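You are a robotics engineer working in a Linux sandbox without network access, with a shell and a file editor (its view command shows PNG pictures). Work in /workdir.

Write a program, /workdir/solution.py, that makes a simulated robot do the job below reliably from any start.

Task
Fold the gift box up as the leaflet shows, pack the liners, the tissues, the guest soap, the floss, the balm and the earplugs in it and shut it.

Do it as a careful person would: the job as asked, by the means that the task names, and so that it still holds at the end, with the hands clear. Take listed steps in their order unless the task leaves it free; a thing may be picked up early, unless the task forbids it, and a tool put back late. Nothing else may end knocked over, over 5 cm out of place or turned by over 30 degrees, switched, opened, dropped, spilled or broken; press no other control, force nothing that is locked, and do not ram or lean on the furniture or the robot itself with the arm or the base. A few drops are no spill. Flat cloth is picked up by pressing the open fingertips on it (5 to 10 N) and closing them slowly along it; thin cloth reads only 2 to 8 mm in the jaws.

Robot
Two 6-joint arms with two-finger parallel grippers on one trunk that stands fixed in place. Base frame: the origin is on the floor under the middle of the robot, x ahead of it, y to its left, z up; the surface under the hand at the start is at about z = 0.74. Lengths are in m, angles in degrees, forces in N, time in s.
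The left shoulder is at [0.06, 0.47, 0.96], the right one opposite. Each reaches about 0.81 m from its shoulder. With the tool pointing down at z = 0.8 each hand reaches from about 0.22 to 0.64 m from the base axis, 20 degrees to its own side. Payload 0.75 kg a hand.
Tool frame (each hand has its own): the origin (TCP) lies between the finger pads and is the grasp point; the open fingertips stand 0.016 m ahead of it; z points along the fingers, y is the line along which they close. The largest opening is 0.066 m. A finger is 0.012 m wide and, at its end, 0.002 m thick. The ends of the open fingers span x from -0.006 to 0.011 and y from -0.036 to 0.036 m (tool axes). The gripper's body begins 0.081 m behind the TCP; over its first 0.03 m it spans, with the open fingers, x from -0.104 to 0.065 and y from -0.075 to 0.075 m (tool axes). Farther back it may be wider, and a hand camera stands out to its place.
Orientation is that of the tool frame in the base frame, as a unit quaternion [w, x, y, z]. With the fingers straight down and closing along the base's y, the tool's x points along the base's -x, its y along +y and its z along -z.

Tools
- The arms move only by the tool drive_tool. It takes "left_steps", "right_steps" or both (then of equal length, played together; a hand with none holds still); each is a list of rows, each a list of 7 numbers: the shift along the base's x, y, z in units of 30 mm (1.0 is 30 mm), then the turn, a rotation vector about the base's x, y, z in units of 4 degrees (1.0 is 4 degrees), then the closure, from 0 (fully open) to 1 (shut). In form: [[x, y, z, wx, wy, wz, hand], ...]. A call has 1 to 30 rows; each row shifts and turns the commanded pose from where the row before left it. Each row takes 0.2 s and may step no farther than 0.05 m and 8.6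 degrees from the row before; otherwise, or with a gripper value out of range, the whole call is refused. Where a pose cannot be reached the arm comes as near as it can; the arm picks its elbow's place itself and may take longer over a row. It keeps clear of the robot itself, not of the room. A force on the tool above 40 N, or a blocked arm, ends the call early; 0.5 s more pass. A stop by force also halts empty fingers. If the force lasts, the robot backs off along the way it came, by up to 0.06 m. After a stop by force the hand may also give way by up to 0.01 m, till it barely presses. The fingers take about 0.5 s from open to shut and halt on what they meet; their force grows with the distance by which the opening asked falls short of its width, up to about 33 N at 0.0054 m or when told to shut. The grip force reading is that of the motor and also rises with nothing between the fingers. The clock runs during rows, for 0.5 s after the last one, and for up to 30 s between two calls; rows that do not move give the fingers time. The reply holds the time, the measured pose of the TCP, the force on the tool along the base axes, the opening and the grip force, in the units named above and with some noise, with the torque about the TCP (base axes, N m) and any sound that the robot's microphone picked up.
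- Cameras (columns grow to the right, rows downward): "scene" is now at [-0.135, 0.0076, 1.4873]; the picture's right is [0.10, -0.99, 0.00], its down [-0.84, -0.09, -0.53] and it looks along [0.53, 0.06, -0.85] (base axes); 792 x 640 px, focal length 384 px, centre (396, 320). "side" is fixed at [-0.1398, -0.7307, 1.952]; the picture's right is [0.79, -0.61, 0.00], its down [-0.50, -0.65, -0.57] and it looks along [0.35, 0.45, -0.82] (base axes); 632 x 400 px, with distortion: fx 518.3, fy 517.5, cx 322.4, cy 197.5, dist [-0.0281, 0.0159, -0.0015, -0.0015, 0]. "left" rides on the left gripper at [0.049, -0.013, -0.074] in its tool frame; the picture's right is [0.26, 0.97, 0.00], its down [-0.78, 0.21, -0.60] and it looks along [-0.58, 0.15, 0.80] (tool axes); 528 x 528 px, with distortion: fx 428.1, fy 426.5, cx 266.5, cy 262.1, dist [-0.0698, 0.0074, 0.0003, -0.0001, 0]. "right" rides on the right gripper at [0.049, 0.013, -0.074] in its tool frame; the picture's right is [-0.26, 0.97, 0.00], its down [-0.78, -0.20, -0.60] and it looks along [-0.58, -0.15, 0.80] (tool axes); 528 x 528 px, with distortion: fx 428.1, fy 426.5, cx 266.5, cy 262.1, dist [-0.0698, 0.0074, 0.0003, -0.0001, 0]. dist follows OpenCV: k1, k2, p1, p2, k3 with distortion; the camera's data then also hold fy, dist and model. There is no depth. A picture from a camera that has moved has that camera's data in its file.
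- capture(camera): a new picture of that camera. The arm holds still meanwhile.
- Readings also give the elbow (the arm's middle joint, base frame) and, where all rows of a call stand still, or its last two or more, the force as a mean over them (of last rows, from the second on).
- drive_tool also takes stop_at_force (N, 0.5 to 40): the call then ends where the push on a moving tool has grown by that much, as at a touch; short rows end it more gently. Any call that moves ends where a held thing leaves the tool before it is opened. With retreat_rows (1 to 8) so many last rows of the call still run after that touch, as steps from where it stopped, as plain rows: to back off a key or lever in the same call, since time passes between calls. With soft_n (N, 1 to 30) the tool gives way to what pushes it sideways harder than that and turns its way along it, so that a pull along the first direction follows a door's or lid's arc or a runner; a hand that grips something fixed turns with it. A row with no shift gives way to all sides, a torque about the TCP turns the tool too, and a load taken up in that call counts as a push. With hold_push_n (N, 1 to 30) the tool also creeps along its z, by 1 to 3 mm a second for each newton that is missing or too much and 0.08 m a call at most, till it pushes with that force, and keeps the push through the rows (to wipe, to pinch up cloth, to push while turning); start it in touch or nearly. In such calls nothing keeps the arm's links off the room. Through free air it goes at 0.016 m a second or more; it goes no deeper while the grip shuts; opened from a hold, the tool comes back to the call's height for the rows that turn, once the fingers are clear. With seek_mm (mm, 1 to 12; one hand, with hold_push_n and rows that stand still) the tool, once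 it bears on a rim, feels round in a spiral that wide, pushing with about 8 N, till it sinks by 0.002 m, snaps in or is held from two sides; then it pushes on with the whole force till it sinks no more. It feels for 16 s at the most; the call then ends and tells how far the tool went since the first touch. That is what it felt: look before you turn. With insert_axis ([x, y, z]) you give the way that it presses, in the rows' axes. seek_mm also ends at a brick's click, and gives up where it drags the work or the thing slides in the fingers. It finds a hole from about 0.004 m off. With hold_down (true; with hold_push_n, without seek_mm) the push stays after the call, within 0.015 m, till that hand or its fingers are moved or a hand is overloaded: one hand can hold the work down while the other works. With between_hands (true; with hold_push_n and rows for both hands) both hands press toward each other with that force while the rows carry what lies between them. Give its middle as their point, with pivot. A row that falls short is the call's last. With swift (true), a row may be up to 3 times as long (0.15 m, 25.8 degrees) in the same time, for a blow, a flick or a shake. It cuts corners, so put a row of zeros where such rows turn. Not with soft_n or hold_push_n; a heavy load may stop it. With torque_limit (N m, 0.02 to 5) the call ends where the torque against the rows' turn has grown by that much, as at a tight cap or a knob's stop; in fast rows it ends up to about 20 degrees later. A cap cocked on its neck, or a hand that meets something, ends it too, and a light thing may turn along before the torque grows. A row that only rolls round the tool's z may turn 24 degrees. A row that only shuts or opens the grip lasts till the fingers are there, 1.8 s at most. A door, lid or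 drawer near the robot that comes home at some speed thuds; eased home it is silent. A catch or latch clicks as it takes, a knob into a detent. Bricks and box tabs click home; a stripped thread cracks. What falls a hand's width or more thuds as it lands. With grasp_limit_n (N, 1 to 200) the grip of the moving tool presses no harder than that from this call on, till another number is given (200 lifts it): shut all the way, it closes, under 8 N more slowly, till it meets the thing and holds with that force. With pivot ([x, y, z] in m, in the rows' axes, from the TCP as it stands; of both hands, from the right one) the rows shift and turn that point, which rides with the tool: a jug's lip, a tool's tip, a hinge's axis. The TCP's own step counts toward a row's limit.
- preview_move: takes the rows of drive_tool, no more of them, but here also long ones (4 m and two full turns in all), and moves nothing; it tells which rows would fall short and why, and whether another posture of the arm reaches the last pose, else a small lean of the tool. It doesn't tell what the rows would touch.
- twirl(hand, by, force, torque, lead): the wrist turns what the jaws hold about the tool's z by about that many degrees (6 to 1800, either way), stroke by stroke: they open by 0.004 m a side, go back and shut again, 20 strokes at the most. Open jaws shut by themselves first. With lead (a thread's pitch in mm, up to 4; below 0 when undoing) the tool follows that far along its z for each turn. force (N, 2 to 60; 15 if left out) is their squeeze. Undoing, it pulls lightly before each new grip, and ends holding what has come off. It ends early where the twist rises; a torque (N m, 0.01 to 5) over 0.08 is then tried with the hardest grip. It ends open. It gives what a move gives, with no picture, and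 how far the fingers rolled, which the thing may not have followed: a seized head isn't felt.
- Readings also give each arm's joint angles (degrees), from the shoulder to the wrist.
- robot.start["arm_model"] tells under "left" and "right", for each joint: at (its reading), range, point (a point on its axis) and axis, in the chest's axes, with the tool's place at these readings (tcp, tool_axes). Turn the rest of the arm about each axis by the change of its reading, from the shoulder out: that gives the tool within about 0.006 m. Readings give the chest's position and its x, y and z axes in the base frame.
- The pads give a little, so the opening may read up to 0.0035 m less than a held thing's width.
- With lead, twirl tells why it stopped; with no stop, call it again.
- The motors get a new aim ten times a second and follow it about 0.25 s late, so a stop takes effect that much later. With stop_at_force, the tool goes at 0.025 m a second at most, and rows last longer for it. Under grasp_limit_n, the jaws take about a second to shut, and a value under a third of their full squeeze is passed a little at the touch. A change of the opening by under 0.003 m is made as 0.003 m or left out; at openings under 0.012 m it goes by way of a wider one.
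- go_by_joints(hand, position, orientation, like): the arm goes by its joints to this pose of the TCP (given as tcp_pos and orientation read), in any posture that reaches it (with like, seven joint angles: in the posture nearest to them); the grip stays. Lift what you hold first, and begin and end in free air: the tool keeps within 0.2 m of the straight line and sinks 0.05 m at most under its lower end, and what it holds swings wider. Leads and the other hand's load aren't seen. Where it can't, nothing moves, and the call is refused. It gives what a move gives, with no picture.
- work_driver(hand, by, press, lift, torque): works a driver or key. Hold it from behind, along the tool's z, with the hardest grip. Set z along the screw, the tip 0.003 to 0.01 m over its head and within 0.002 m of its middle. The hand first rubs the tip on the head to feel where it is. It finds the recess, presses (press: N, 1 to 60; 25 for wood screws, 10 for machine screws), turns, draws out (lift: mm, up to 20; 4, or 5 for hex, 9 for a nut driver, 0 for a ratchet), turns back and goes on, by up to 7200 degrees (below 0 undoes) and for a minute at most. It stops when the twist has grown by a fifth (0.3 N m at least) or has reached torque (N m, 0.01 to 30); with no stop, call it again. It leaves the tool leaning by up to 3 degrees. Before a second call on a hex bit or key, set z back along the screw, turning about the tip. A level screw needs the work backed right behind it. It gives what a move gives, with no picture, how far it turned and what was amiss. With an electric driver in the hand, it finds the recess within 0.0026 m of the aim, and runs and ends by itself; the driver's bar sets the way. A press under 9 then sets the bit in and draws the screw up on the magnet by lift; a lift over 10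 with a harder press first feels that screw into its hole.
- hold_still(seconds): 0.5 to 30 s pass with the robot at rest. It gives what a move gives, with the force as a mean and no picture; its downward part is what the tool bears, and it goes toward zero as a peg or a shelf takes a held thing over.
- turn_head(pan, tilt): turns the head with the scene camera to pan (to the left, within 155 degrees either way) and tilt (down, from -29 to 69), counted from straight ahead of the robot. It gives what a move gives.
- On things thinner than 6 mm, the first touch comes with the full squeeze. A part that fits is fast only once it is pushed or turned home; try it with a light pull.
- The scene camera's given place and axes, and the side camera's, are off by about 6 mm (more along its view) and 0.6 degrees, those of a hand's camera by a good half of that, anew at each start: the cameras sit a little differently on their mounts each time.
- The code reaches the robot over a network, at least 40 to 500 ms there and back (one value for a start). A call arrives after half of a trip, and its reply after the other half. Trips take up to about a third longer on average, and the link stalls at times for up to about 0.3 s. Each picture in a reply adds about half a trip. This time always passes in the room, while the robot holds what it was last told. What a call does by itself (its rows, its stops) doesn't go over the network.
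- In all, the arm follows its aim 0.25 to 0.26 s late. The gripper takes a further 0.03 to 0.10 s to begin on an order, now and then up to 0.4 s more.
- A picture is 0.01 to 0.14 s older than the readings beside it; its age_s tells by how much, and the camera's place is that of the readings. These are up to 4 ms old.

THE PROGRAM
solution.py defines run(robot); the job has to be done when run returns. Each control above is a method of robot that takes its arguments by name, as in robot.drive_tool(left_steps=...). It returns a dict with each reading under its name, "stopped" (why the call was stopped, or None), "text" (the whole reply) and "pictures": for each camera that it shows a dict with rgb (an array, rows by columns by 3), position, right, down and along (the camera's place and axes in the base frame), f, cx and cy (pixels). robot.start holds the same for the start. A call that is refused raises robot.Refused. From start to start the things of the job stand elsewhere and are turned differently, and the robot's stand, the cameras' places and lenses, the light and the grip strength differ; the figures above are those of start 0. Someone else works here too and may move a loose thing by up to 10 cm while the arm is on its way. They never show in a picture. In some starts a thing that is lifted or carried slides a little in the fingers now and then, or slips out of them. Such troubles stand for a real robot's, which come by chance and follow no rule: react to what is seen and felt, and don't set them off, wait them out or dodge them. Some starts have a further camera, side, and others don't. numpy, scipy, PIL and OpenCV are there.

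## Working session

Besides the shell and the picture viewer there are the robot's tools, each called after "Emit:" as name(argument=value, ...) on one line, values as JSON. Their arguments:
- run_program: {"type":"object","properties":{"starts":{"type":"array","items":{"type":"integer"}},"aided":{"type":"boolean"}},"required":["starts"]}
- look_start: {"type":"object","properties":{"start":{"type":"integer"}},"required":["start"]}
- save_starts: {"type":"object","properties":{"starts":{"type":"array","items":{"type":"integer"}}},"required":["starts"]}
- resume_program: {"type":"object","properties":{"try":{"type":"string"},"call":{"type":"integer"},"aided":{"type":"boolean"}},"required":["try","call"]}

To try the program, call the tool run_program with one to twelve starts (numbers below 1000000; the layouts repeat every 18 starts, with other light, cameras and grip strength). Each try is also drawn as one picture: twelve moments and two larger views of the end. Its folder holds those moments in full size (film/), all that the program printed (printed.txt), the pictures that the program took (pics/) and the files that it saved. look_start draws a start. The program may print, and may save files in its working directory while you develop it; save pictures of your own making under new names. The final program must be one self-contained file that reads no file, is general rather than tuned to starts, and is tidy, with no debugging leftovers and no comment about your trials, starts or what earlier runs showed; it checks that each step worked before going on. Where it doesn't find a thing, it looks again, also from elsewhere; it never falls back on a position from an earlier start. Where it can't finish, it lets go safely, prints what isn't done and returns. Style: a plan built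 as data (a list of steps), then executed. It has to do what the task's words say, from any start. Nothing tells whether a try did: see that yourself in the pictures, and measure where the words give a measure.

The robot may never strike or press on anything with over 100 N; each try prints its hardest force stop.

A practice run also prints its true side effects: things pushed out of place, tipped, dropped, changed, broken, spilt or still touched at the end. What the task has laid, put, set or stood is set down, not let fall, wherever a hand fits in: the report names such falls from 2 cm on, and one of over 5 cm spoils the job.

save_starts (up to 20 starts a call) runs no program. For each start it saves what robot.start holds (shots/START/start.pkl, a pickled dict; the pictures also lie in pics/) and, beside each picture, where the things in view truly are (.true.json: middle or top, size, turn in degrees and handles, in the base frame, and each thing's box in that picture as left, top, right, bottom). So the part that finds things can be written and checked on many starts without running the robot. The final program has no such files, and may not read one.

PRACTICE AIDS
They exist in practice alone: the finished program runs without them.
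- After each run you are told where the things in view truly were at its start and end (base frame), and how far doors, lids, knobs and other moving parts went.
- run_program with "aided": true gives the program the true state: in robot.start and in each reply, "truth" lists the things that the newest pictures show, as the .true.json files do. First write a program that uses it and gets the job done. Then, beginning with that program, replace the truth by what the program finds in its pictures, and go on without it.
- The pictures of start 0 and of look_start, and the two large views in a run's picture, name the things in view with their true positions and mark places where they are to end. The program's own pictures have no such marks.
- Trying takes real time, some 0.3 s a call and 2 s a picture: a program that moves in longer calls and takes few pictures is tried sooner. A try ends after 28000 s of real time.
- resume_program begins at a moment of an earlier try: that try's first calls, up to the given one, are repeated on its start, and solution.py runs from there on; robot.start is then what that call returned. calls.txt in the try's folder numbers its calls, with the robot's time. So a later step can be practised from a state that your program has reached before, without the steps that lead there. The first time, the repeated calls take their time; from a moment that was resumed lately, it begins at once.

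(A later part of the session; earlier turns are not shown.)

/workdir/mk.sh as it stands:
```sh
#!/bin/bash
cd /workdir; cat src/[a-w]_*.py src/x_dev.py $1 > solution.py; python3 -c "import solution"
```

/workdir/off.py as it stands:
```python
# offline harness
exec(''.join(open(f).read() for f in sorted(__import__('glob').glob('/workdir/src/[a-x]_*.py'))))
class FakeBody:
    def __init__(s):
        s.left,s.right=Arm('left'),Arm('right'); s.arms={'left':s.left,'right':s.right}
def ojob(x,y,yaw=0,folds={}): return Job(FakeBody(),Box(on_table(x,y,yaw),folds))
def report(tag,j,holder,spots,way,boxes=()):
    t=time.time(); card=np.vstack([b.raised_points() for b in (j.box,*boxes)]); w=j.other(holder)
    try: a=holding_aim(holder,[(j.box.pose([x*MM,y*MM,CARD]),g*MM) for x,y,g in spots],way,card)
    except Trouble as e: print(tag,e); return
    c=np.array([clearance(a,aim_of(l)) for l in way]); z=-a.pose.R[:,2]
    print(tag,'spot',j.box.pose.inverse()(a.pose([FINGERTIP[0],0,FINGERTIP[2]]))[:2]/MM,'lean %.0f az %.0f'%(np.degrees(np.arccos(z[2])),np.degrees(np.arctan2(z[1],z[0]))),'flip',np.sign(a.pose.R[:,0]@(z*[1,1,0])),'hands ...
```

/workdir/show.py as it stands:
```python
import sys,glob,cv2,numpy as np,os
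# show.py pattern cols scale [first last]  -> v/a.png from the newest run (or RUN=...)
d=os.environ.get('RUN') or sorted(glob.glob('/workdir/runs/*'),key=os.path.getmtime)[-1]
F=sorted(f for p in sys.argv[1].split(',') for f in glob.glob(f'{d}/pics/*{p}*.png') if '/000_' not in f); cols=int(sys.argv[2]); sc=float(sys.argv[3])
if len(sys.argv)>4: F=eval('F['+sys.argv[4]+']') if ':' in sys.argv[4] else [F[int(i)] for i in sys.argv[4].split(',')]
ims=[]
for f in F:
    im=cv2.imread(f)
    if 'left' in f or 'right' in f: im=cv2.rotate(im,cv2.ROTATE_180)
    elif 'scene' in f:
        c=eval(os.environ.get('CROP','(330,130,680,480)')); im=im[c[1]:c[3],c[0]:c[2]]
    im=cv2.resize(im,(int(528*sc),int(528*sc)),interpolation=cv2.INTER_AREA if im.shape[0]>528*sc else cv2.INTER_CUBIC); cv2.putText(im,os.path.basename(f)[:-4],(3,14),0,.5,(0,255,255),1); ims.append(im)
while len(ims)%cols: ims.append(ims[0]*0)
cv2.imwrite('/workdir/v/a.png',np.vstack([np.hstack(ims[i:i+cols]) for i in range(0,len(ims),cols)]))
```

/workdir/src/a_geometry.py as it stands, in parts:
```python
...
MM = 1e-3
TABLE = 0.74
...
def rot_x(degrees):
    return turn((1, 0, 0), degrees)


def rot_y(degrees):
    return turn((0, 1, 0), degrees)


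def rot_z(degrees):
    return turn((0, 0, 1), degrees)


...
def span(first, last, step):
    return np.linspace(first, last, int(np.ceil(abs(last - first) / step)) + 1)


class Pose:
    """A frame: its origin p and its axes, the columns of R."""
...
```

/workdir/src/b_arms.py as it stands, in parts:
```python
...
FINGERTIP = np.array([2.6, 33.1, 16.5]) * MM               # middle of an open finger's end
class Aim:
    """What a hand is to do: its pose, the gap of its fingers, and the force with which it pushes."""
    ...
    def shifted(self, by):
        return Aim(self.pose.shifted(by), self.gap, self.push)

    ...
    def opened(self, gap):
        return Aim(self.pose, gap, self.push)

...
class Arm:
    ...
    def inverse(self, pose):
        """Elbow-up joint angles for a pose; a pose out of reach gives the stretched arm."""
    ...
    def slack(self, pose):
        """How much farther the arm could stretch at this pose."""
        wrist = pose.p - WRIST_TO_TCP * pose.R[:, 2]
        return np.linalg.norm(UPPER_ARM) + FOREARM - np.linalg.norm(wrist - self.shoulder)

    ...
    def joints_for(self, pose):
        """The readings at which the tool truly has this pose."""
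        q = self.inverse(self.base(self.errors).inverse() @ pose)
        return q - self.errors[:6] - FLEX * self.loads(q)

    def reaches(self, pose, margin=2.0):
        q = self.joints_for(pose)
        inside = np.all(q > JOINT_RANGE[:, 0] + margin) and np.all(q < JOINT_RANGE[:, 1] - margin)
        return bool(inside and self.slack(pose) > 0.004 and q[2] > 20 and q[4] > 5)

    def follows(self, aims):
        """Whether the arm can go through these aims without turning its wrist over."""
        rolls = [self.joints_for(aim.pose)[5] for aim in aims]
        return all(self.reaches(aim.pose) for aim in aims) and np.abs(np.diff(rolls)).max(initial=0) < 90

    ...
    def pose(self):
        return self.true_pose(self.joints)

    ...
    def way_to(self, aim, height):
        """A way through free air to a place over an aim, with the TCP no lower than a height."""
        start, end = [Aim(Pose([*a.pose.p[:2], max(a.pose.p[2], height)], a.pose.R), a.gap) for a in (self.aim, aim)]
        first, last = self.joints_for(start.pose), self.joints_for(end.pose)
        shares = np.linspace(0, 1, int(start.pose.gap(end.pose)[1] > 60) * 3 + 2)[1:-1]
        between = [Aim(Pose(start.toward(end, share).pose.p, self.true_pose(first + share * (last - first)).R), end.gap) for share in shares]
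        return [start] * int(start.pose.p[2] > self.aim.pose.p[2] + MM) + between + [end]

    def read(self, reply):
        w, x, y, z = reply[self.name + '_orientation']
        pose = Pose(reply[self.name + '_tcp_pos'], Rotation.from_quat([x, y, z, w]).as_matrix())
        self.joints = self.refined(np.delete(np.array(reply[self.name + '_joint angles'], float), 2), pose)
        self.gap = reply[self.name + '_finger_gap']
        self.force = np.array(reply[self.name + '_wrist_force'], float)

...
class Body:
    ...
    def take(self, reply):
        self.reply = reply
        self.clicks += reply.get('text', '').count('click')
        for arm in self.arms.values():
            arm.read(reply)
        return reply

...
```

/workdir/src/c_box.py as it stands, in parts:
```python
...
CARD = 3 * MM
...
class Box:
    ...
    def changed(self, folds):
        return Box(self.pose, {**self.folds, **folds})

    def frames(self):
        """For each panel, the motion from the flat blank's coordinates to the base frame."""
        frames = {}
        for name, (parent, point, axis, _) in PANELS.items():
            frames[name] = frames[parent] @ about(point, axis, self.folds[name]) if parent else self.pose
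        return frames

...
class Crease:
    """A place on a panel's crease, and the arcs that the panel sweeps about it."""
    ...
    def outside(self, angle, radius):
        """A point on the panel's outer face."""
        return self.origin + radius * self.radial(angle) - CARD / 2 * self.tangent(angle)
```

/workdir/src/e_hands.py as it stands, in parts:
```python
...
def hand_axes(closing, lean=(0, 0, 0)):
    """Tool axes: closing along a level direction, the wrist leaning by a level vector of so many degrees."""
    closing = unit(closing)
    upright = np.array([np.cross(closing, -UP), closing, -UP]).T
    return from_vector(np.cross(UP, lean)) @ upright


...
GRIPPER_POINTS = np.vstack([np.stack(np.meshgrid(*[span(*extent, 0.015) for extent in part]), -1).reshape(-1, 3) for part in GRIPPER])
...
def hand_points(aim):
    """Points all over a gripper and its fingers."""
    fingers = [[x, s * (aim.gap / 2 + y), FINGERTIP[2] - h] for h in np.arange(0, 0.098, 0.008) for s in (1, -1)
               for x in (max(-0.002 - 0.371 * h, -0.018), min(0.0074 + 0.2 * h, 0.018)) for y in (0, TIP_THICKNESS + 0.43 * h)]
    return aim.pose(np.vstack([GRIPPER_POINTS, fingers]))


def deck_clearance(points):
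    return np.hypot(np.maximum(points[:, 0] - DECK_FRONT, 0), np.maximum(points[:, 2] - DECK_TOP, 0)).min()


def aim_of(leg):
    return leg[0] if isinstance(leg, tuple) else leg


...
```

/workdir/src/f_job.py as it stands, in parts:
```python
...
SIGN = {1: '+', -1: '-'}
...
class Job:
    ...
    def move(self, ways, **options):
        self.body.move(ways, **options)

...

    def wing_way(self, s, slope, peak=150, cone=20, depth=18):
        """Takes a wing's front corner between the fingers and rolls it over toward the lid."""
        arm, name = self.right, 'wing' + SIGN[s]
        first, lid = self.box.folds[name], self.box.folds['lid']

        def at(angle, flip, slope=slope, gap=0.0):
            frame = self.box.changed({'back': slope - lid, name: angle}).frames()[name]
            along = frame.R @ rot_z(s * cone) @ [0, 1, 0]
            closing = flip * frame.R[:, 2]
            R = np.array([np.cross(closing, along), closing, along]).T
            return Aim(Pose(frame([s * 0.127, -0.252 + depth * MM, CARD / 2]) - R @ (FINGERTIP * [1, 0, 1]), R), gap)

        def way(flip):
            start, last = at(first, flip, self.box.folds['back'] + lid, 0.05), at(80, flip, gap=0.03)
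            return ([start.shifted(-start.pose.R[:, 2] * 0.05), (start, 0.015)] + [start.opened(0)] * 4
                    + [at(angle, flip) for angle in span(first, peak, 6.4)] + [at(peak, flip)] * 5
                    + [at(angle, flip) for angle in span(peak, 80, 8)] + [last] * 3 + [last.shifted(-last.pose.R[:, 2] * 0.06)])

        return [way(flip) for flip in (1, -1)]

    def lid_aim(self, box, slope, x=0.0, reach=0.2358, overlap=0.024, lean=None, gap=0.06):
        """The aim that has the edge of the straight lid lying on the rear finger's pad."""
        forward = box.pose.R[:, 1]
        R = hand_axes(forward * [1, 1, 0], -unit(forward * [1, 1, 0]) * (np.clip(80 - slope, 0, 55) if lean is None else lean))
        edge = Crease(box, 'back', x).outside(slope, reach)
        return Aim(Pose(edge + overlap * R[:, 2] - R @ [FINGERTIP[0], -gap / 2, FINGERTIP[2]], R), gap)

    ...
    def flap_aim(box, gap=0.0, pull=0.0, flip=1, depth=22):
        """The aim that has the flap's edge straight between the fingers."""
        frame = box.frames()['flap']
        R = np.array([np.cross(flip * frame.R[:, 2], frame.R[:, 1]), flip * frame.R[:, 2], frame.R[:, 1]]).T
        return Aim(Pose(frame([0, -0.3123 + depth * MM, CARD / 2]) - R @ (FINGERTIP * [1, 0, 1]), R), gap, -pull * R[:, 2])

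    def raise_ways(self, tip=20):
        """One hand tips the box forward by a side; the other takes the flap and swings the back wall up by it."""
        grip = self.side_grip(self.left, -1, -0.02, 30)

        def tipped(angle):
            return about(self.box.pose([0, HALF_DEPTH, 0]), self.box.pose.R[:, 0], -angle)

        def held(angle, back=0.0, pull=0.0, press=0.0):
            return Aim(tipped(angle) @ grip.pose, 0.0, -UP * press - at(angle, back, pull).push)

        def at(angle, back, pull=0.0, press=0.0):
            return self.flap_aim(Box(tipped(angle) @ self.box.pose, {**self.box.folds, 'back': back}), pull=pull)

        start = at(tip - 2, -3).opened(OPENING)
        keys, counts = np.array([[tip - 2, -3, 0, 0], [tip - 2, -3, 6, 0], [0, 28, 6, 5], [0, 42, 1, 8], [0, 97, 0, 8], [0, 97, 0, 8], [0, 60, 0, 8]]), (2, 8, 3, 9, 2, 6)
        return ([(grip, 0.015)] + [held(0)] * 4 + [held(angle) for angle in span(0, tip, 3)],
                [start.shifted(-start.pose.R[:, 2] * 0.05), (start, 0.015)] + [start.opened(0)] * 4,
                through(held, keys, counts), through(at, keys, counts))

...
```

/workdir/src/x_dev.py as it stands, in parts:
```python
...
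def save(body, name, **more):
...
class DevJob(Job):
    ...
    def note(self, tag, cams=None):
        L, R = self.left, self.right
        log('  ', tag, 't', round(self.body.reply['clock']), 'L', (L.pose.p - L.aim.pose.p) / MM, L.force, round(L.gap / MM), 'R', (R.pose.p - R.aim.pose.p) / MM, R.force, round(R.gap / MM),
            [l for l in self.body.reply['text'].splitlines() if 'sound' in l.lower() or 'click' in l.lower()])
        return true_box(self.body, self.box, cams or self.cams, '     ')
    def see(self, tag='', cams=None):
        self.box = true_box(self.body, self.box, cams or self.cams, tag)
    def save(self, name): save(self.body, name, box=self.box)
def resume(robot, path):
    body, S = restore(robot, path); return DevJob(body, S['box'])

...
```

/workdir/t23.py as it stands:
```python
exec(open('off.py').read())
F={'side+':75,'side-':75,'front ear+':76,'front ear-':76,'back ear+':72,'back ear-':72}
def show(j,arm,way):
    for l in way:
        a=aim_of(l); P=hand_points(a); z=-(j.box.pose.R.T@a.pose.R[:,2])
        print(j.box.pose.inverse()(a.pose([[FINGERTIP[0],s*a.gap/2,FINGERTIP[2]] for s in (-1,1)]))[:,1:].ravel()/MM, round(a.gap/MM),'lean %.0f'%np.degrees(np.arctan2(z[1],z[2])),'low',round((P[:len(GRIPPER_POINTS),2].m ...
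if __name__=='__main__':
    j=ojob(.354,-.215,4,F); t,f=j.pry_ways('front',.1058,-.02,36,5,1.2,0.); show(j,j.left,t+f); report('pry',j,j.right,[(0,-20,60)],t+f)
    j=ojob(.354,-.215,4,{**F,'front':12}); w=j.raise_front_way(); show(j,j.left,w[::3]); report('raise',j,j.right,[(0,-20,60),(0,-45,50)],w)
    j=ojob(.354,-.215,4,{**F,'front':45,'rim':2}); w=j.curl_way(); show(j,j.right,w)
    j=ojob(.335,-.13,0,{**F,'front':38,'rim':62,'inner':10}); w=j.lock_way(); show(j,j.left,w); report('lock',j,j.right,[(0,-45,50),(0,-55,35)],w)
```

```bash
cd /workdir; python3 - <<'E'
import re
s=open('src/f_job.py').read()
a=s.index('    def wing_way'); b=s.index('    def lid_aim')
s=s[:a]+'''    def wing_way(self, s, slope=35, peak=152, cone=35, dwell=20):
        """Takes a wing's front corner between the fingers and rolls it over toward the lid."""
        name = 'wing' + SIGN[s]
        first, lid = self.box.folds[name], self.box.folds['lid']

        def at(angle, slope=slope, gap=0.0):
            frame = self.box.changed({'back': slope - lid, name: angle}).frames()[name]
            along = frame.R @ rot_z(s * np.interp(angle, [50, 135], [0, cone])) @ [0, 1, 0]
            closing = -s * frame.R[:, 2]
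            R = np.array([np.cross(closing, along), closing, along]).T
            return Aim(Pose(frame([s * 0.129, -0.239, CARD / 2]) - R @ [FINGERTIP[0], 0, 0.009], R), gap)

        start, last = at(first, self.box.folds['back'] + lid, 0.05), at(88, gap=0.03)
        return ([start.shifted(-start.pose.R[:, 2] * 0.05), (start, 0.015)] + [start.opened(0)] * 4,
                [at(angle) for angle in span(first, peak, 6)], [at(peak)] * dwell,
                [at(angle) for angle in span(peak, 88, 6)] + [last] * 3 + [last.shifted(-last.pose.R[:, 2] * 0.06)])

'''+s[b:]
open('src/f_job.py','w').write(s)
E
cat > t26.py <<'E'
exec(open('t23.py').read().split("if __name__")[0])
F={'side+':89,'side-':89,'front ear+':90,'front ear-':90,'back ear+':85,'back ear-':90,'front':90,'rim':90,'inner':90,'back':30}
for x in (.385,.40):
 j=ojob(x,-.125,0,F); R=j.right
 for s in (-1,1):
  for slope in (30,40):
        w=sum(j.wing_way(s,slope),[])
        Q=np.array([R.joints_for(aim_of(a).pose) for a in w]); P=np.vstack([hand_points(aim_of(a)) for a in w])
        dk=np.array([deck_clearance(hand_points(aim_of(a))) for a in w])/MM
        print(x,s,slope,R.follows([aim_of(a) for a in w]),'min',Q.min(0),'max',Q.max(0),'low',round((P[:,2].min()-TABLE)/MM),'xmax',round(P[:,0].max()/MM),'deck',dk[[0,1,6,8,10,14,20]],dk.min().round())
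E
python3 t26.py
cat > exp.py <<'E'
def run(robot):
    j=resume(robot,'074_start16/back'); L,R=j.left,j.right
    j.cams=('scene',); j.see('begin')
    for s in (1,-1):
        a,b,c,d=j.wing_way(s)
        j.move({R:R.way_to(a[0],TABLE+.13)+a}); j.note('pinched')
        j.move({R:b[:12]}); j.note('half')
        j.move({R:b[12:]}); j.note('peak')
        j.move({R:c}); j.note('dwelt',('scene','right'))
        j.move({R:d}); j.note('off',('scene','right'))
        j.see('end')
    j.save('wings')
E
./mk.sh exp.py
```

```text
0.385 -1 30 True min [-25.9  -5.7 118.7  35.7  51.7 -79.7] max [  5.3  24.3 151.2  71.9  77.4 115.1] low 56 xmax 480 deck [27.8 13.6 13.6 18.8 28.2 28.7 56.7] 13.0
0.385 -1 40 True min [-25.9 -15.  116.9  28.8  46.  -79.7] max [ 14.4  19.4 152.6  70.1  77.2 130.1] low 56 xmax 480 deck [27.8 13.6 38.1 45.6 44.4 57.6 88.7] 14.0
0.385 1 30 True min [-12.   14.7  92.   47.4  29.  -47.8] max [  5.5  42.2 133.6 104.7  78.7 138.1] low 56 xmax 581 deck [230.6 227.8 227.8 227.9 225.5 233.  241.7] 163.0
0.385 1 40 True min [-12.    9.6  92.   34.7  18.9 -30.1] max [ 14.   42.2 131.6  90.2  78.7 146.6] low 56 xmax 581 deck [230.6 227.8 233.2 236.5 233.1 236.7 252.9] 174.0
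0.4 -1 30 True min [-24.3  -3.3 115.1  35.2  52.3 -77.3] max [  5.1  26.1 148.3  71.6  78.8 116.2] low 56 xmax 495 deck [37.5 28.6 28.6 29.3 41.4 39.  65.7] 27.0
0.4 -1 40 True min [-24.3 -12.1 113.3  28.3  46.5 -77.3] max [ 13.8  20.8 149.7  70.1  78.6 130.7] low 56 xmax 495 deck [37.5 28.6 45.7 56.2 55.2 67.  94.8] 29.0
0.4 1 30 True min [-11.7  16.6  87.6  47.   29.5 -45.1] max [  5.3  44.2 130.3 102.3  79.6 140.2] low 56 xmax 596 deck [245.4 242.8 242.8 242.7 240.4 248.  256.1] 174.0
0.4 1 40 True min [-11.7  11.6  87.6  33.9  19.7 -26.7] max [ 13.4  44.2 128.4  86.6  79.6 148.6] low 56 xmax 596 deck [245.4 242.8 247.8 250.9 247.5 251.5 266.7] 188.0
```

Emit:
resume_program(try="074_start16", call=362, aided=true)

```text
start 16: the program ran to its end; ended at 1053 s after 28 calls; force stops 0; side effects: care box right side is still touched; picture: runs/075_start16/film.png
truly, at the start (base frame, m): gift box middle [0.339, -0.138, 0.741], turned -178.0 degrees; liners middle [0.446, 0.136, 0.757], turned -178.0 degrees; gift box inside top [0.339, -0.139, 0.743], turned -178.0 degrees; tissues middle [0.365, 0.212, 0.757], turned -174.0 degrees; guest soap middle [0.444, 0.214, 0.754], turned 178.0 degrees; floss middle [0.29, 0.132, 0.752], turned 87.0 degrees; balm middle [0.368, 0.134, 0.753], turned 102.0 degrees; earplugs middle [0.288, 0.21, 0.756], turned -176.0 degrees; gift box front wall middle [0.336, -0.036, 0.741], turned to -0.0 degrees (shut 90.0, open 0.0); gift box wall top middle [0.336, -0.008, 0.741], turned to -0.0 degrees (shut 90.0, open 0.0); gift box inner wall middle [0.335, 0.02, 0.741], turned to -0.0 degrees (shut 90.0, open 0.0); gift box left front ear middle [0.463, -0.032, 0.741], turned to -0.0 degrees (shut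 90.0, open 0.0); goods tray middle [0.367, 0.173, 0.746], turned 92.0 degrees; gift box right front ear middle [0.21, -0.039, 0.741], turned to -0.0 degrees (shut 90.0, open 0.0); gift box left side middle [0.466, -0.134, 0.741], turned to 0.0 degrees (shut 90.0, open 0.0); gift box right side middle [0.213, -0.141, 0.741], turned to 0.0 degrees (shut 90.0, open 0.0)
truly, at the end (base frame, m): gift box middle [0.385, -0.12, 0.741], turned -175.0 degrees; gift box inside top [0.385, -0.122, 0.743], turned -175.0 degrees; tissues middle [0.365, 0.212, 0.757], turned -174.0 degrees; guest soap middle [0.444, 0.214, 0.754], turned 178.0 degrees; floss middle [0.29, 0.132, 0.752], turned 87.0 degrees; balm middle [0.368, 0.134, 0.753], turned 102.0 degrees; earplugs middle [0.288, 0.21, 0.756], turned -176.0 degrees; gift box right side middle [0.284, -0.129, 0.767], turned to 90.0 degrees (shut 90.0, open 0.0); gift box right back ear middle [0.318, -0.197, 0.766], turned to 94.6 degrees (shut 90.0, open 0.0); gift box right lid wing middle [0.303, -0.302, 0.822], turned to 87.6 degrees (shut 90.0, open 0.0); gift box lid flap middle [0.408, -0.382, 0.845], turned to -17.1 degrees (shut 90.0, open 0.0); gift box wall top middle [0.378, -0.047, 0.791], turned to 94.8 degrees (shut 90.0, open 0.0); gift box front wall middle [0.378, -0.043, 0.767], turned to 89.5 degrees (shut 90.0, open 0.0); gift box back wall middle [0.393, -0.218, 0.755], turned to 32.1 degrees (shut 90.0, open 0.0); gift box lid middle [0.401, -0.3, 0.804], turned to -1.9 degrees (shut 90.0, open 0.0); gift box left back ear middle [0.465, -0.188, 0.767], turned to 86.1 degrees (shut 90.0, open 0.0)
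truly, parts that move: gift box front wall turns from 90 (shut) to 0 (open) degrees: -0 at the start, -0 to 89.5 on the way, 89.5 at the end; gift box wall top turns from 90 (shut) to 0 (open) degrees: -0 at the start, -0 to 95 on the way, 94.8 at the end; gift box inner wall turns from 90 (shut) to 0 (open) degrees: -0 at the start, -0 to -0 on the way, -0 at the end; gift box left front ear turns from 90 (shut) to 0 (open) degrees: -0 at the start, -0 to -0 on the way, -0 at the end; gift box right front ear turns from 90 (shut) to 0 (open) degrees: -0 at the start, -0 to -0 on the way, -0 at the end; gift box left side turns from 90 (shut) to 0 (open) degrees: 0 at the start, 0 to 0 on the way, 0 at the end; gift box right side turns from 90 (shut) to 0 (open) degrees: 0 at the start, 0 to 91.5 on the way, 90 at the end; gift box lid flap turns from 90 (shut) to 0 (open) degrees: 0.5 at the start, -34.5 to 0.9 on the way, -17.1 at the end
```

```bash
cd /workdir; ./lg; CROP='(380,100,720,440)' python3 show.py scene,right 6 0.5
```

```text
begin call 363 box [ 385.6 -121.1] 3.3 tilt 0 {'side-': 89.8, 'back ear-': 94.6, 'rim': 94.9, 'front': 89.5, 'back': 29.6, 'back ear+': 86.2}
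   pinched t 1011 L [-0.9  0.2 -3.9] [-1.2  6.7 10.4] 2 R [ 0.  -0.8  3.9] [ 4.4 -2.2  2.5] 2 []
      call 366 box [ 385.3 -121.6] 3.4 tilt 0 {'side-': 89.8, 'wing+': 0.6, 'back ear-': 94.6, 'rim': 94.9, 'front': 89.5, 'back': 30.8, 'lid': -1.3, 'back ear+': 86.2}
   half t 1014 L [-1.1 -0.  -3.9] [-0.2  3.1  9.6] 2 R [-0.1  2.3  6.1] [-0.6  1.7 -5.4] 2 []
      call 368 box [ 385.1 -121. ] 3.9 tilt 0 {'side-': 89.8, 'wing+': 62.5, 'back ear-': 94.6, 'lid': 3.1, 'rim': 94.9, 'front': 89.5, 'back': 33.2, 'back ear+': 86.2}
   peak t 1018 L [-0.6 -0.  -4. ] [-0.9  2.9  9.7] 2 R [-1.9 -2.1  4.4] [-0.7  0.8  6. ] 2 []
      call 370 box [ 383.8 -118. ] 5.3 tilt 3 {'side-': 91.5, 'wing+': 144.4, 'back ear-': 94.6, 'flap': -15.2, 'lid': 3.6, 'rim': 94.9, 'front': 89.5, 'back': 27.2, 'back ear+': 86.1}
   dwelt t 1023 L [-0.8 -0.3 -4.1] [-1.4  2.9 10.4] 2 R [-2.2 -2.9  3.7] [-0.6  1.   5.6] 2 []
      call 373 box [ 383.5 -118.1] 5.3 tilt 3 {'side-': 91.5, 'wing+': 145.0, 'back ear-': 94.6, 'flap': -15.2, 'lid': 3.6, 'rim': 94.9, 'front': 89.5, 'back': 26.9, 'back ear+': 86.1}
   off t 1028 L [-1.1 -0.7 -4.2] [-1.2  3.6  9.3] 2 R [ 0.4 -1.1  3.7] [-0.9  0.1 -6.4] 30 []
      call 376 box [ 383.2 -118.9] 5.3 tilt 1 {'side-': 91.5, 'back ear-': 94.6, 'wing+': 84.5, 'flap': -4.0, 'rim': 94.8, 'front': 89.5, 'back': 32.2, 'lid': -2.2}
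end call 377 box [ 383.4 -118.9] 5.2 tilt 1 {'side-': 91.5, 'back ear-': 94.6, 'wing+': 84.5, 'flap': -4.0, 'rim': 94.8, 'front': 89.5, 'back': 32.2, 'lid': -2.2}
   pinched t 1035 L [-1.3 -0.9 -4.2] [-1.7  3.5 10.8] 2 R [-1.3 -0.5  4.3] [ 1.4 -4.4  3.2] 2 []
      call 379 box [ 383.4 -120.1] 4.7 tilt 1 {'side-': 91.5, 'wing-': 1.1, 'back ear-': 94.6, 'flap': -4.0, 'rim': 94.8, 'lid': -2.5, 'front': 89.5, 'back': 33.5, 'back ear+': 86.1}
   half t 1038 L [-1.5 -1.1 -4.2] [-1.7  0.2  8.8] 2 R [-3.4  0.8  4. ] [ 6.8  1.6 -6.2] 2 []
      call 381 box [ 383.7 -120.9] 4.6 tilt 0 {'side-': 90.5, 'wing-': 62.6, 'back ear-': 94.6, 'flap': -4.0, 'lid': 3.3, 'rim': 94.8, 'back': 35.3, 'front': 89.5, 'back ear+': 86.1}
   peak t 1042 L [-0.8 -0.9 -4.3] [-0.9  1.   9.3] 2 R [-1.8 -1.5  3.9] [-12.4  -1.2   0.9] 2 []
      call 383 box [ 384.2 -119.1] 5.6 tilt 0 {'side-': 90.1, 'wing-': 149.2, 'back ear-': 94.6, 'flap': -34.3, 'lid': -3.7, 'rim': 94.8, 'back': 38.5, 'front': 89.5, 'wing+': 84.5}
   dwelt t 1047 L [-0.6 -0.9 -4.4] [1.5 0.6 8.7] 2 R [-1.  -1.7  3.9] [-9.2 -1.9  0.1] 2 []
      call 386 box [ 384.7 -119.1] 5.6 tilt 0 {'side-': 90.1, 'wing-': 149.8, 'back ear-': 94.6, 'flap': -34.5, 'lid': -4.3, 'rim': 94.8, 'back': 38.9, 'front': 89.5, 'wing+': 84.5}
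   off t 1052 L [-0.6 -0.9 -4.4] [0.4 1.6 9.5] 2 R [-1.6 -0.6  2.5] [ 0.4 -0.1 -6.5] 30 []
      call 389 box [ 384.8 -119.8] 5.1 tilt 0 {'side-': 90.0, 'back ear-': 94.6, 'wing-': 87.6, 'flap': -17.1, 'rim': 94.8, 'front': 89.5, 'back': 32.1, 'lid': -1.9, 'back ear+': 86.1}
end call 390 box [ 384.8 -119.9] 5.1 tilt 0 {'side-': 90.0, 'back ear-': 94.6, 'wing-': 87.6, 'flap': -17.1, 'rim': 94.8, 'front': 89.5, 'back': 32.1, 'lid': -1.9, 'back ear+': 86.1}
saved wings at call 390
```

View /workdir/v/a.png

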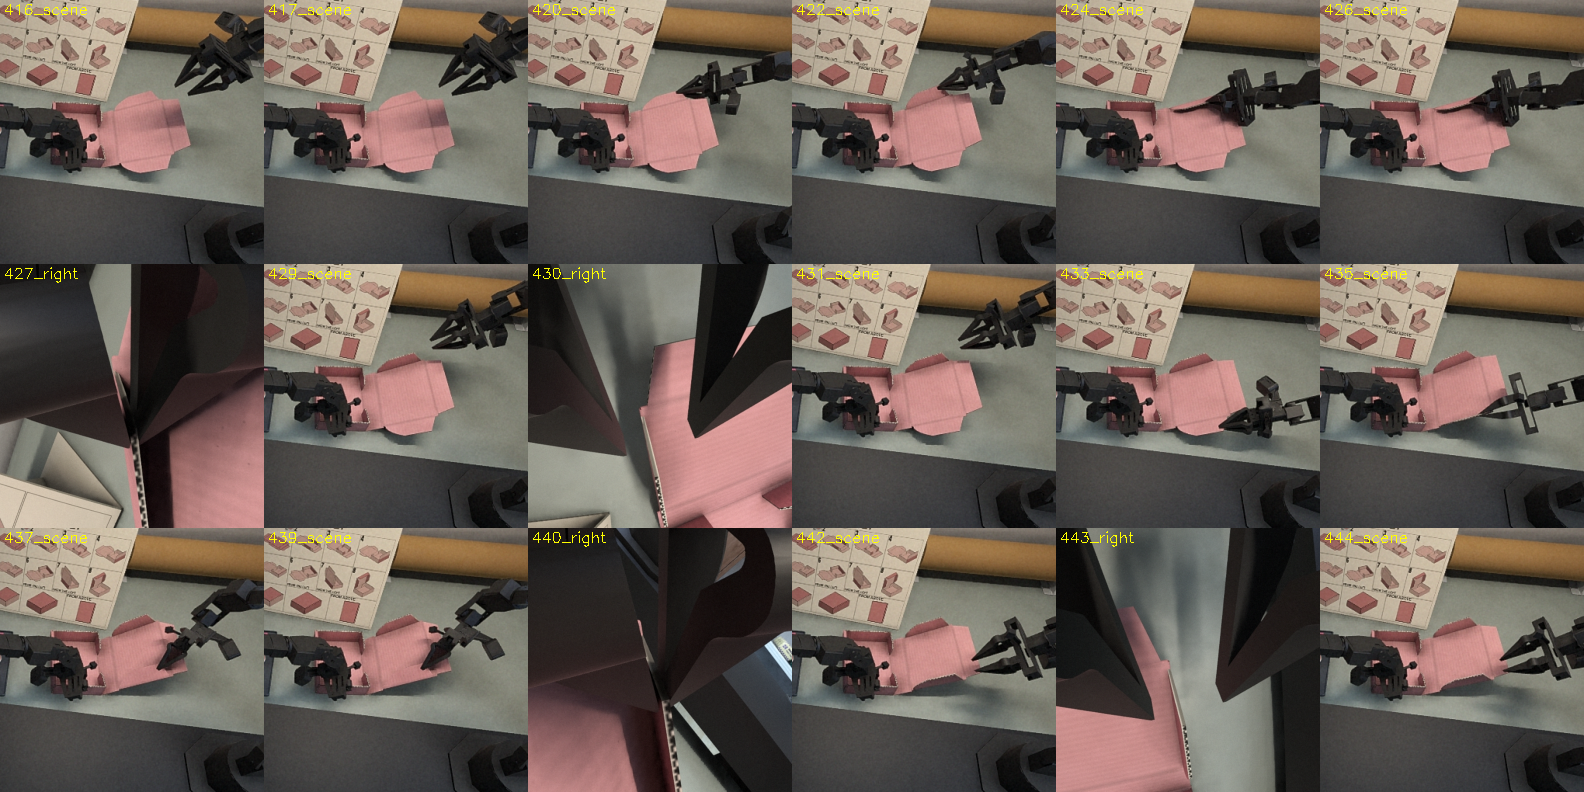

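```bash
cd /workdir; python3 - <<'E'
s=open('src/f_job.py').read()
a=s.index('    def raise_ways')
s=s[:a]+'''    def flap_way(self, slope=25, peak=115):
        """Takes the flap between the fingers and swings it up."""
        first, lid = self.box.folds['flap'], self.box.folds['lid']

        def at(angle, gap=0.0):
            return self.flap_aim(self.box.changed({'back': slope - lid, 'flap': angle}), gap, depth=18)

        start, last = self.flap_aim(self.box, 0.05, depth=18), at(0.5 * peak, 0.04)
        return ([start.shifted(-start.pose.R[:, 2] * 0.05), (start, 0.015)] + [start.opened(0)] * 4,
                [at(angle) for angle in span(first, peak, 6)] + [at(peak)] * 3,
                [at(angle) for angle in span(peak, 0.5 * peak, 6)] + [last] * 3 + [last.shifted(-last.pose.R[:, 2] * 0.05)])

    def flatten_way(self, name='flap', radius=0.032):
        """With one finger under the lid, pushes the raised flap over with the other and squeezes it flat."""
        crease, first = Crease(self.box, name), self.box.folds[name]
        R = np.array([np.cross(crease.inward, -crease.out), crease.inward, -crease.out]).T

        def at(angle, back=0.0, force=0.0):
            point = crease.outside(angle, radius) + back * crease.out
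            gap = (point - crease.origin) @ crease.inward + 4 * MM
            return Aim(Pose(point - R @ [FINGERTIP[0], gap / 2, FINGERTIP[2]], R), gap, -force * crease.out)

        start, last = at(first, 0.012), at(90, 0.012)
        return ([start.shifted(crease.out * 0.04), (start, 0.015)], [at(angle, force=np.interp(angle, [110, 150], [5, 0])) for angle in span(first, 165, 9)]
                + [at(178).opened(0)] * 8, [at(angle) for angle in span(160, 90, 12)] + [last, last.shifted(crease.out * 0.05)])

'''+s[a:]
open('src/f_job.py','w').write(s)
E
cat > t26.py <<'E'
exec(open('t23.py').read().split("if __name__")[0])
F={'side+':89,'side-':89,'front ear+':90,'front ear-':90,'back ear+':85,'back ear-':90,'front':90,'rim':90,'inner':90,'back':30}
def rep(tag,R,w):
    Q=np.array([R.joints_for(aim_of(a).pose) for a in w]); P=np.vstack([hand_points(aim_of(a)) for a in w])
    dk=np.array([deck_clearance(hand_points(aim_of(a))) for a in w])/MM
    print(tag,R.follows([aim_of(a) for a in w]),'min',Q.min(0),'max',Q.max(0),'low',round((P[:,2].min()-TABLE)/MM),'xmax',round(P[:,0].max()/MM),'deck',dk.min().round())
if __name__=='__main__':
  j=ojob(.385,-.125,0,F); R=j.right
  for peak in (100,115,130): rep(peak,R,sum(j.flap_way(25,peak),[]))
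  j.box.folds['flap']=52; rep('flat',R,sum(j.flatten_way(),[]))
  j.box.folds['flap']=0
  for s in (1,-1):
    for cone in (0,10,20,25,30,35,45):
        a=j.wing_way(s,30,152,cone)[2][0]; P=j.box.frames()['flap'].inverse()(hand_points(a))/MM
        on=(np.abs(P[:,0])<90)&(P[:,1]>-315); n=len(GRIPPER_POINTS)
        print(s,cone,'body',P[:n][on[:n],2].min(initial=99).round(),'fingers',P[n:][on[n:],2].min(initial=99).round())
E
python3 t26.py
cat > exp.py <<'E'
def run(robot):
    j=resume(robot,'075_start16/wings'); L,R=j.left,j.right
    j.cams=('scene',); j.see('begin')
    a,b,c=j.flap_way()
    j.move({R:R.way_to(a[0],TABLE+.13)+a}); j.note('pinched')
    j.move({R:b}); j.note('peak')
    j.move({R:c}); j.note('off',('scene','right')); j.see(); j.save('flap1')
    a,b,c=j.flatten_way()
    j.move({R:R.way_to(a[0],TABLE+.13)+a}); j.note('before')
    j.move({R:b[:6]}); j.note('half')
    j.move({R:b[6:]}); j.note('flat')
    j.body.take(j.body.robot.hold_still(seconds=15)); j.note('held')
    j.move({R:c}); j.note('off',('scene','right'))
    j.body.take(j.body.robot.hold_still(seconds=15)); j.note('rested')
    j.see('end'); j.save('flap2')
E
./mk.sh exp.py
```

```text
100 True min [-24.7   2.1 107.3 -29.3  49.9 -62.3] max [ 35.1  30.8 123.9  60.1  81.3  49.4] low 67 xmax 492 deck 143.0
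115 True min [-24.7   2.1 101.1 -36.   50.  -62.3] max [ 40.2  32.  123.8  60.1  85.7  56. ] low 67 xmax 492 deck 143.0
130 True min [-24.7   3.2  94.6 -41.6  49.9 -62.3] max [ 43.4  42.  123.9  60.1  97.1  59.8] low 67 xmax 492 deck 143.0
flat True min [-23.9  20.5 118.4  53.3  68.3 -60.7] max [-10.2  28.2 124.4  66.7  81.5 -52.8] low 66 xmax 492 deck 143.0
1 0 body -12.0 fingers -26.0
1 10 body -6.0 fingers -20.0
1 20 body -0.0 fingers -14.0
1 25 body -23.0 fingers -10.0
1 30 body -25.0 fingers -7.0
1 35 body -27.0 fingers -4.0
1 45 body -25.0 fingers 1.0
-1 0 body -12.0 fingers -26.0
-1 10 body -6.0 fingers -20.0
-1 20 body -0.0 fingers -14.0
-1 25 body -23.0 fingers -10.0
-1 30 body -25.0 fingers -7.0
-1 35 body -27.0 fingers -4.0
-1 45 body -25.0 fingers 1.0
```

Emit:
resume_program(try="075_start16", call=390, aided=true)

```text
start 16: the program ran to its end; ended at 1115 s after 23 calls; force stops 0; side effects: care box right side is still touched; picture: runs/076_start16/film.png
truly, at the start (base frame, m): gift box middle [0.339, -0.138, 0.741], turned -178.0 degrees; liners middle [0.446, 0.136, 0.757], turned -178.0 degrees; gift box inside top [0.339, -0.139, 0.743], turned -178.0 degrees; tissues middle [0.365, 0.212, 0.757], turned -174.0 degrees; guest soap middle [0.444, 0.214, 0.754], turned 178.0 degrees; floss middle [0.29, 0.132, 0.752], turned 87.0 degrees; balm middle [0.368, 0.134, 0.753], turned 102.0 degrees; earplugs middle [0.288, 0.21, 0.756], turned -176.0 degrees; gift box front wall middle [0.336, -0.036, 0.741], turned to -0.0 degrees (shut 90.0, open 0.0); gift box wall top middle [0.336, -0.008, 0.741], turned to -0.0 degrees (shut 90.0, open 0.0); gift box inner wall middle [0.335, 0.02, 0.741], turned to -0.0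 degrees (shut 90.0, open 0.0); gift box left front ear middle [0.463, -0.032, 0.741], turned to -0.0 degrees (shut 90.0, open 0.0); goods tray middle [0.367, 0.173, 0.746], turned 92.0 degrees; gift box right front ear middle [0.21, -0.039, 0.741], turned to -0.0 degrees (shut 90.0, open 0.0); gift box left side middle [0.466, -0.134, 0.741], turned to 0.0 degrees (shut 90.0, open 0.0); gift box right side middle [0.213, -0.141, 0.741], turned to 0.0 degrees (shut 90.0, open 0.0)
truly, at the end (base frame, m): gift box middle [0.384, -0.123, 0.741], turned -176.0 degrees; liners middle [0.446, 0.136, 0.757], turned -178.0 degrees; tissues middle [0.365, 0.212, 0.757], turned -174.0 degrees; guest soap middle [0.444, 0.214, 0.754], turned 178.0 degrees; floss middle [0.29, 0.132, 0.752], turned 87.0 degrees; balm middle [0.368, 0.134, 0.753], turned 102.0 degrees; earplugs middle [0.288, 0.21, 0.756], turned -176.0 degrees; gift box right side middle [0.283, -0.129, 0.767], turned to 89.8 degrees (shut 90.0, open 0.0); gift box right back ear middle [0.315, -0.198, 0.767], turned to 94.5 degrees (shut 90.0, open 0.0); gift box lid flap middle [0.4, -0.361, 0.868], turned to 54.8 degrees (shut 90.0, open 0.0); gift box wall top middle [0.379, -0.049, 0.791], turned to 94.7 degrees (shut 90.0, open 0.0); gift box front wall middle [0.379, -0.046, 0.767], turned to 89.5 degrees (shut 90.0, open 0.0); gift box back wall middle [0.391, -0.22, 0.755], turned to 33.1 degrees (shut 90.0, open 0.0); gift box lid middle [0.396, -0.301, 0.808], turned to 0.1 degrees (shut 90.0, open 0.0); gift box right lid wing middle [0.298, -0.299, 0.826], turned to 87.5 degrees (shut 90.0, open 0.0); gift box left lid wing middle [0.494, -0.287, 0.826], turned to 84.4 degrees (shut 90.0, open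 0.0)
truly, parts that move: gift box front wall turns from 90 (shut) to 0 (open) degrees: -0 at the start, -0 to 89.5 on the way, 89.5 at the end; gift box wall top turns from 90 (shut) to 0 (open) degrees: -0 at the start, -0 to 94.9 on the way, 94.7 at the end; gift box inner wall turns from 90 (shut) to 0 (open) degrees: -0 at the start, -0 to 84.4 on the way, 84.4 at the end; gift box left front ear turns from 90 (shut) to 0 (open) degrees: -0 at the start, -0 to -0 on the way, -0 at the end; gift box right front ear turns from 90 (shut) to 0 (open) degrees: -0 at the start, -0 to -0 on the way, -0 at the end; gift box left side turns from 90 (shut) to 0 (open) degrees: 0 at the start, 0 to 0 on the way, 0 at the end; gift box right side turns from 90 (shut) to 0 (open) degrees: 0 at the start, 0 to 91.5 on the way, 89.8 at the end; gift box right back ear turns from 90 (shut) to 0 (open) degrees: 94.6 at the start, 94.5 to 94.6 on the way, 94.5 at the end
```

```bash
cd /workdir; ./lg; CROP='(380,100,720,440)' python3 show.py scene,right 5 0.55 2:
```

```text
begin call 391 box [ 384.8 -120. ] 5.1 tilt 0 {'side-': 90.0, 'back ear-': 94.6, 'wing-': 87.6, 'flap': -17.1, 'inner': 84.4, 'rim': 94.8, 'front': 89.5, 'back': 32.1}
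   pinched t 1059 L [-1.  -0.9 -4.3] [-0.9  0.9  9.8] 2 R [ 2.3 -2.5  8.5] [ 6.6 -5.9 -0.5] 2 []
      call 393 box [ 384.6 -120.2] 4.9 tilt 0 {'side-': 90.0, 'flap': -19.6, 'back ear-': 94.6, 'inner': 84.4, 'rim': 94.8, 'front': 89.5, 'back': 33.5}
   peak t 1065 L [-1.4 -1.2 -3.9] [0.4 0.4 8.7] 2 R [-2.1  1.4  4.4] [-7.5 -3.6  0.6] 3 []
      call 395 box [ 384.9 -122.8] 3.8 tilt 0 {'side-': 90.0, 'flap': 104.9, 'back ear-': 94.6, 'wing+': 84.5, 'wing-': 87.6, 'inner': 84.4, 'rim': 94.8}
   off t 1069 L [-1.5 -1.3 -3.9] [-0.3  0.4  9.3] 2 R [-0.9 -2.1  1.8] [-0.5  0.9 -5.9] 40 []
      call 398 box [ 384.4 -122.1] 3.9 tilt 0 {'side-': 89.9, 'back ear-': 94.6, 'flap': 54.9, 'inner': 84.4, 'rim': 94.8, 'front': 89.5, 'back': 23.3, 'wing+': 84.5, 'wing-': 87.5}
 call 399 box [ 384.4 -122.1] 3.9 tilt 0 {'side-': 89.9, 'back ear-': 94.6, 'flap': 54.9, 'rim': 94.8, 'front': 89.5, 'back': 23.3, 'wing+': 84.5, 'wing-': 87.5}
saved flap1 at call 399
   before t 1073 L [-1.5 -1.3 -3.9] [ 0.1 -0.2  9.2] 2 R [-0.7 -0.2  5.6] [ 2.9 -1.   3.6] 29 []
      call 401 box [ 384.6 -122.1] 3.8 tilt 0 {'side-': 89.8, 'flap': 54.9, 'back ear-': 94.6, 'rim': 94.8, 'front': 89.5, 'back': 23.3, 'wing+': 84.4, 'wing-': 87.5}
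   half t 1076 L [-1.6 -1.3 -3.9] [ 0.2  0.6 10. ] 2 R [-2.6  2.8  4.5] [ 1.9 -1.3  4.4] 35 []
      call 403 box [ 384.3 -122.2] 3.8 tilt 0 {'side-': 89.8, 'flap': 55.5, 'back ear-': 94.6, 'rim': 94.8, 'wing+': 84.4, 'front': 89.5, 'back': 33.5, 'wing-': 87.5}
   flat t 1080 L [-1.6 -1.4 -3.9] [-0.2  1.3  9.6] 2 R [ 0.2 -0.5  5.7] [-6.7  1.   4.3] 0 []
      call 405 box [ 384.1 -122.1] 3.9 tilt 0 {'side-': 89.8, 'flap': 55.0, 'back ear-': 94.5, 'wing+': 84.4, 'wing-': 87.5, 'rim': 94.8, 'front': 89.5, 'back': 33.3}
   held t 1096 L [-1.8 -1.4 -4. ] [-0.5  0.3  9.9] 2 R [ 1.5 -0.3  4.6] [-2.5  0.2  3.2] 0 []
      call 407 box [ 384.3 -122.6] 3.8 tilt 0 {'side-': 89.8, 'flap': 55.0, 'back ear-': 94.5, 'wing+': 84.4, 'wing-': 87.5, 'rim': 94.7, 'front': 89.5, 'back': 33.3}
   off t 1098 L [-1.8 -1.4 -4. ] [-0.7  0.2  9.1] 2 R [0.1 1.1 5.7] [-1.7  1.9 -7.7] 37 []
      call 410 box [ 384.3 -122.6] 3.8 tilt 0 {'side-': 89.8, 'back ear-': 94.5, 'flap': 54.9, 'rim': 94.7, 'front': 89.5, 'back': 33.1, 'wing-': 87.5, 'wing+': 84.4}
   rested t 1114 L [-1.9 -1.4 -4. ] [-0.4 -0.4  9.5] 2 R [ 2.3 -2.   9.6] [ 1.9 -0.1 -4.5] 37 []
      call 412 box [ 384.1 -122.5] 3.8 tilt 0 {'side-': 89.8, 'back ear-': 94.5, 'flap': 54.8, 'rim': 94.7, 'front': 89.5, 'back': 33.1, 'wing-': 87.5, 'wing+': 84.4}
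end call 413 box [ 384.1 -122.5] 3.8 tilt 0 {'side-': 89.8, 'back ear-': 94.5, 'flap': 54.8, 'rim': 94.7, 'front': 89.5, 'back': 33.1, 'wing-': 87.5, 'wing+': 84.4}
saved flap2 at call 413
```

View /workdir/v/a.png

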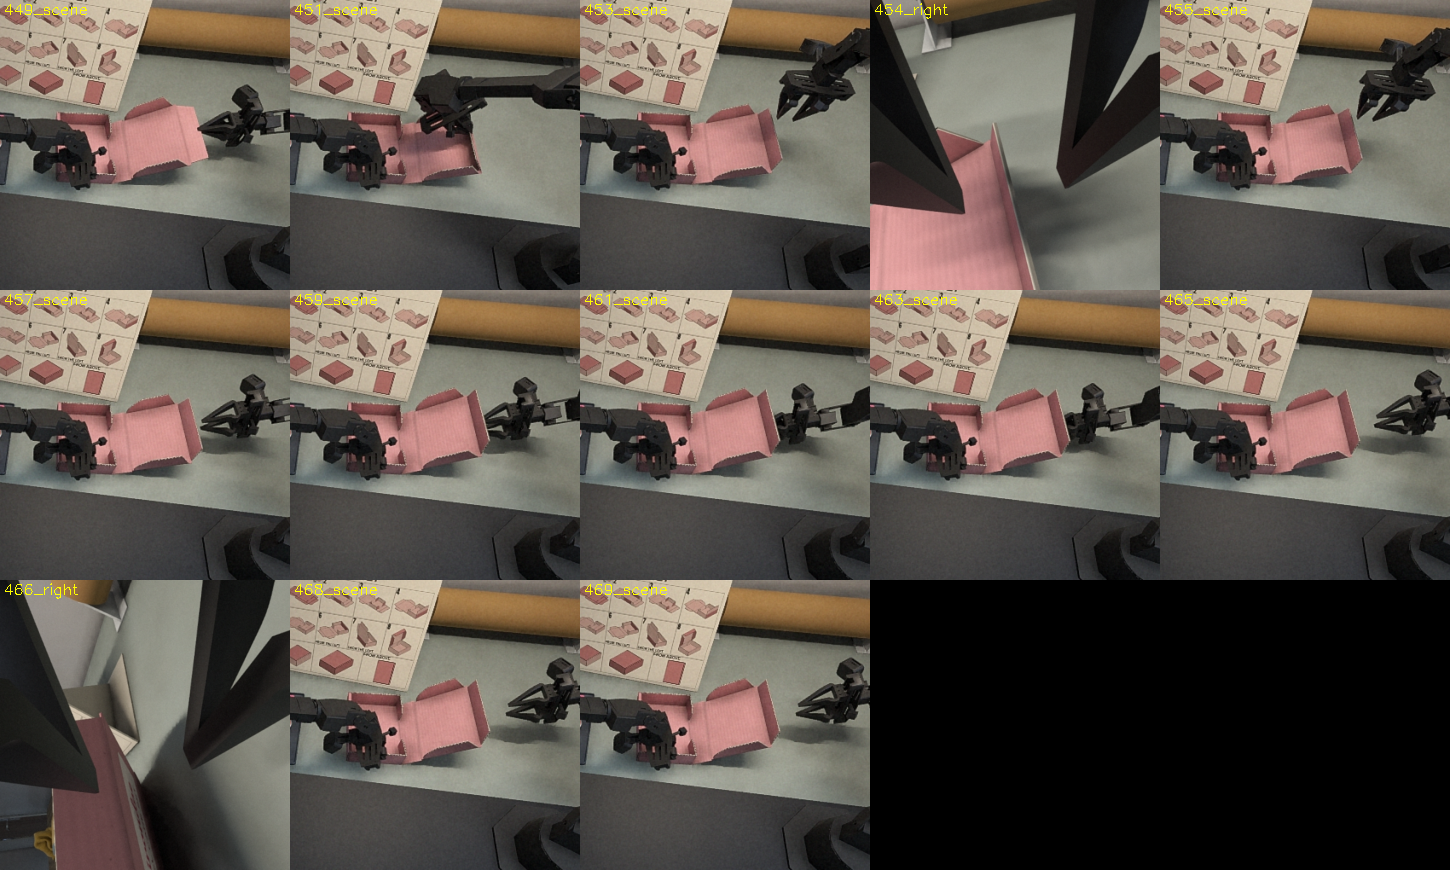

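```bash
cd /workdir; cat > t27.py <<'E'
exec(open('t26.py').read().rsplit("if __name__",1)[0])
for x,y in ((.385,-.125),(.385,-.15),(.385,-.18),(.36,-.125),(.36,-.15)):
  j=ojob(x,y,0,F); R=j.right
  for side in (0,15,30):
    out=[]
    for lam in (20,30,40,50,60):
        A=rot_x(-lam)@rot_y(-side)@hand_axes([0,1,0])
        p=Pose(j.box.pose([0,.045,.075])-A@(FINGERTIP*[1,0,1]),A); q=R.joints_for(p)
        out.append('%d:%s sl%d q1 %d q4 %d'%(lam,'ok' if R.reaches(p) else '--',R.slack(p)/MM,q[1],q[4]))
    print(x,y,side,' | '.join(out))
print(-A[:,2])
E
python3 t27.py
```

```text
0.385 -0.125 0 20:ok sl34 q1 53 q4 92 | 30:ok sl8 q1 65 q4 109 | 40:-- sl-16 q1 76 q4 124 | 50:-- sl-39 q1 79 q4 130 | 60:-- sl-58 q1 81 q4 136
0.385 -0.125 15 20:ok sl67 q1 46 q4 78 | 30:ok sl40 q1 54 q4 91 | 40:ok sl14 q1 64 q4 106 | 50:-- sl-8 q1 79 q4 122 | 60:-- sl-28 q1 82 q4 127
0.385 -0.125 30 20:ok sl100 q1 42 q4 68 | 30:ok sl73 q1 48 q4 80 | 40:ok sl49 q1 55 q4 91 | 50:ok sl27 q1 63 q4 102 | 60:-- sl8 q1 74 q4 112
0.385 -0.15 0 20:ok sl55 q1 48 q4 87 | 30:ok sl28 q1 56 q4 101 | 40:-- sl4 q1 69 q4 118 | 50:-- sl-17 q1 79 q4 130 | 60:-- sl-37 q1 81 q4 135
0.385 -0.15 15 20:ok sl89 q1 41 q4 74 | 30:ok sl62 q1 49 q4 86 | 40:ok sl36 q1 57 q4 99 | 50:ok sl14 q1 67 q4 112 | 60:-- sl-5 q1 82 q4 126
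0.385 -0.15 30 20:ok sl122 q1 38 q4 65 | 30:ok sl96 q1 44 q4 76 | 40:ok sl72 q1 50 q4 87 | 50:ok sl50 q1 57 q4 97 | 60:ok sl31 q1 65 q4 106
0.385 -0.18 0 20:ok sl78 q1 43 q4 82 | 30:ok sl53 q1 50 q4 94 | 40:ok sl29 q1 59 q4 107 | 50:-- sl7 q1 70 q4 121 | 60:-- sl-11 q1 82 q4 134
0.385 -0.18 15 20:ok sl114 q1 37 q4 70 | 30:ok sl87 q1 43 q4 81 | 40:ok sl63 q1 51 q4 93 | 50:ok sl40 q1 58 q4 104 | 60:ok sl20 q1 67 q4 115
0.385 -0.18 30 20:ok sl149 q1 34 q4 61 | 30:ok sl123 q1 39 q4 72 | 40:ok sl99 q1 45 q4 82 | 50:ok sl78 q1 52 q4 92 | 60:ok sl59 q1 58 q4 101
0.36 -0.125 0 20:ok sl48 q1 49 q4 89 | 30:ok sl21 q1 59 q4 104 | 40:-- sl-3 q1 76 q4 125 | 50:-- sl-26 q1 79 q4 131 | 60:-- sl-46 q1 81 q4 137
0.36 -0.125 15 20:ok sl79 q1 43 q4 77 | 30:ok sl51 q1 51 q4 90 | 40:ok sl25 q1 60 q4 103 | 50:-- sl2 q1 74 q4 119 | 60:-- sl-17 q1 82 q4 129
0.36 -0.125 30 20:ok sl110 q1 40 q4 68 | 30:ok sl83 q1 46 q4 80 | 40:ok sl59 q1 53 q4 91 | 50:ok sl36 q1 61 q4 101 | 60:-- sl17 q1 70 q4 112
0.36 -0.15 0 20:ok sl69 q1 45 q4 85 | 30:ok sl42 q1 53 q4 98 | 40:ok sl17 q1 63 q4 112 | 50:-- sl-5 q1 79 q4 131 | 60:-- sl-24 q1 82 q4 136
0.36 -0.15 15 20:ok sl101 q1 39 q4 73 | 30:ok sl74 q1 46 q4 85 | 40:ok sl48 q1 54 q4 97 | 50:ok sl25 q1 63 q4 110 | 60:-- sl4 q1 75 q4 123
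0.36 -0.15 30 20:ok sl133 q1 36 q4 65 | 30:ok sl106 q1 42 q4 76 | 40:ok sl82 q1 48 q4 87 | 50:ok sl60 q1 55 q4 97 | 60:ok sl40 q1 62 q4 106
[-0.5  0.8  0.4]
```

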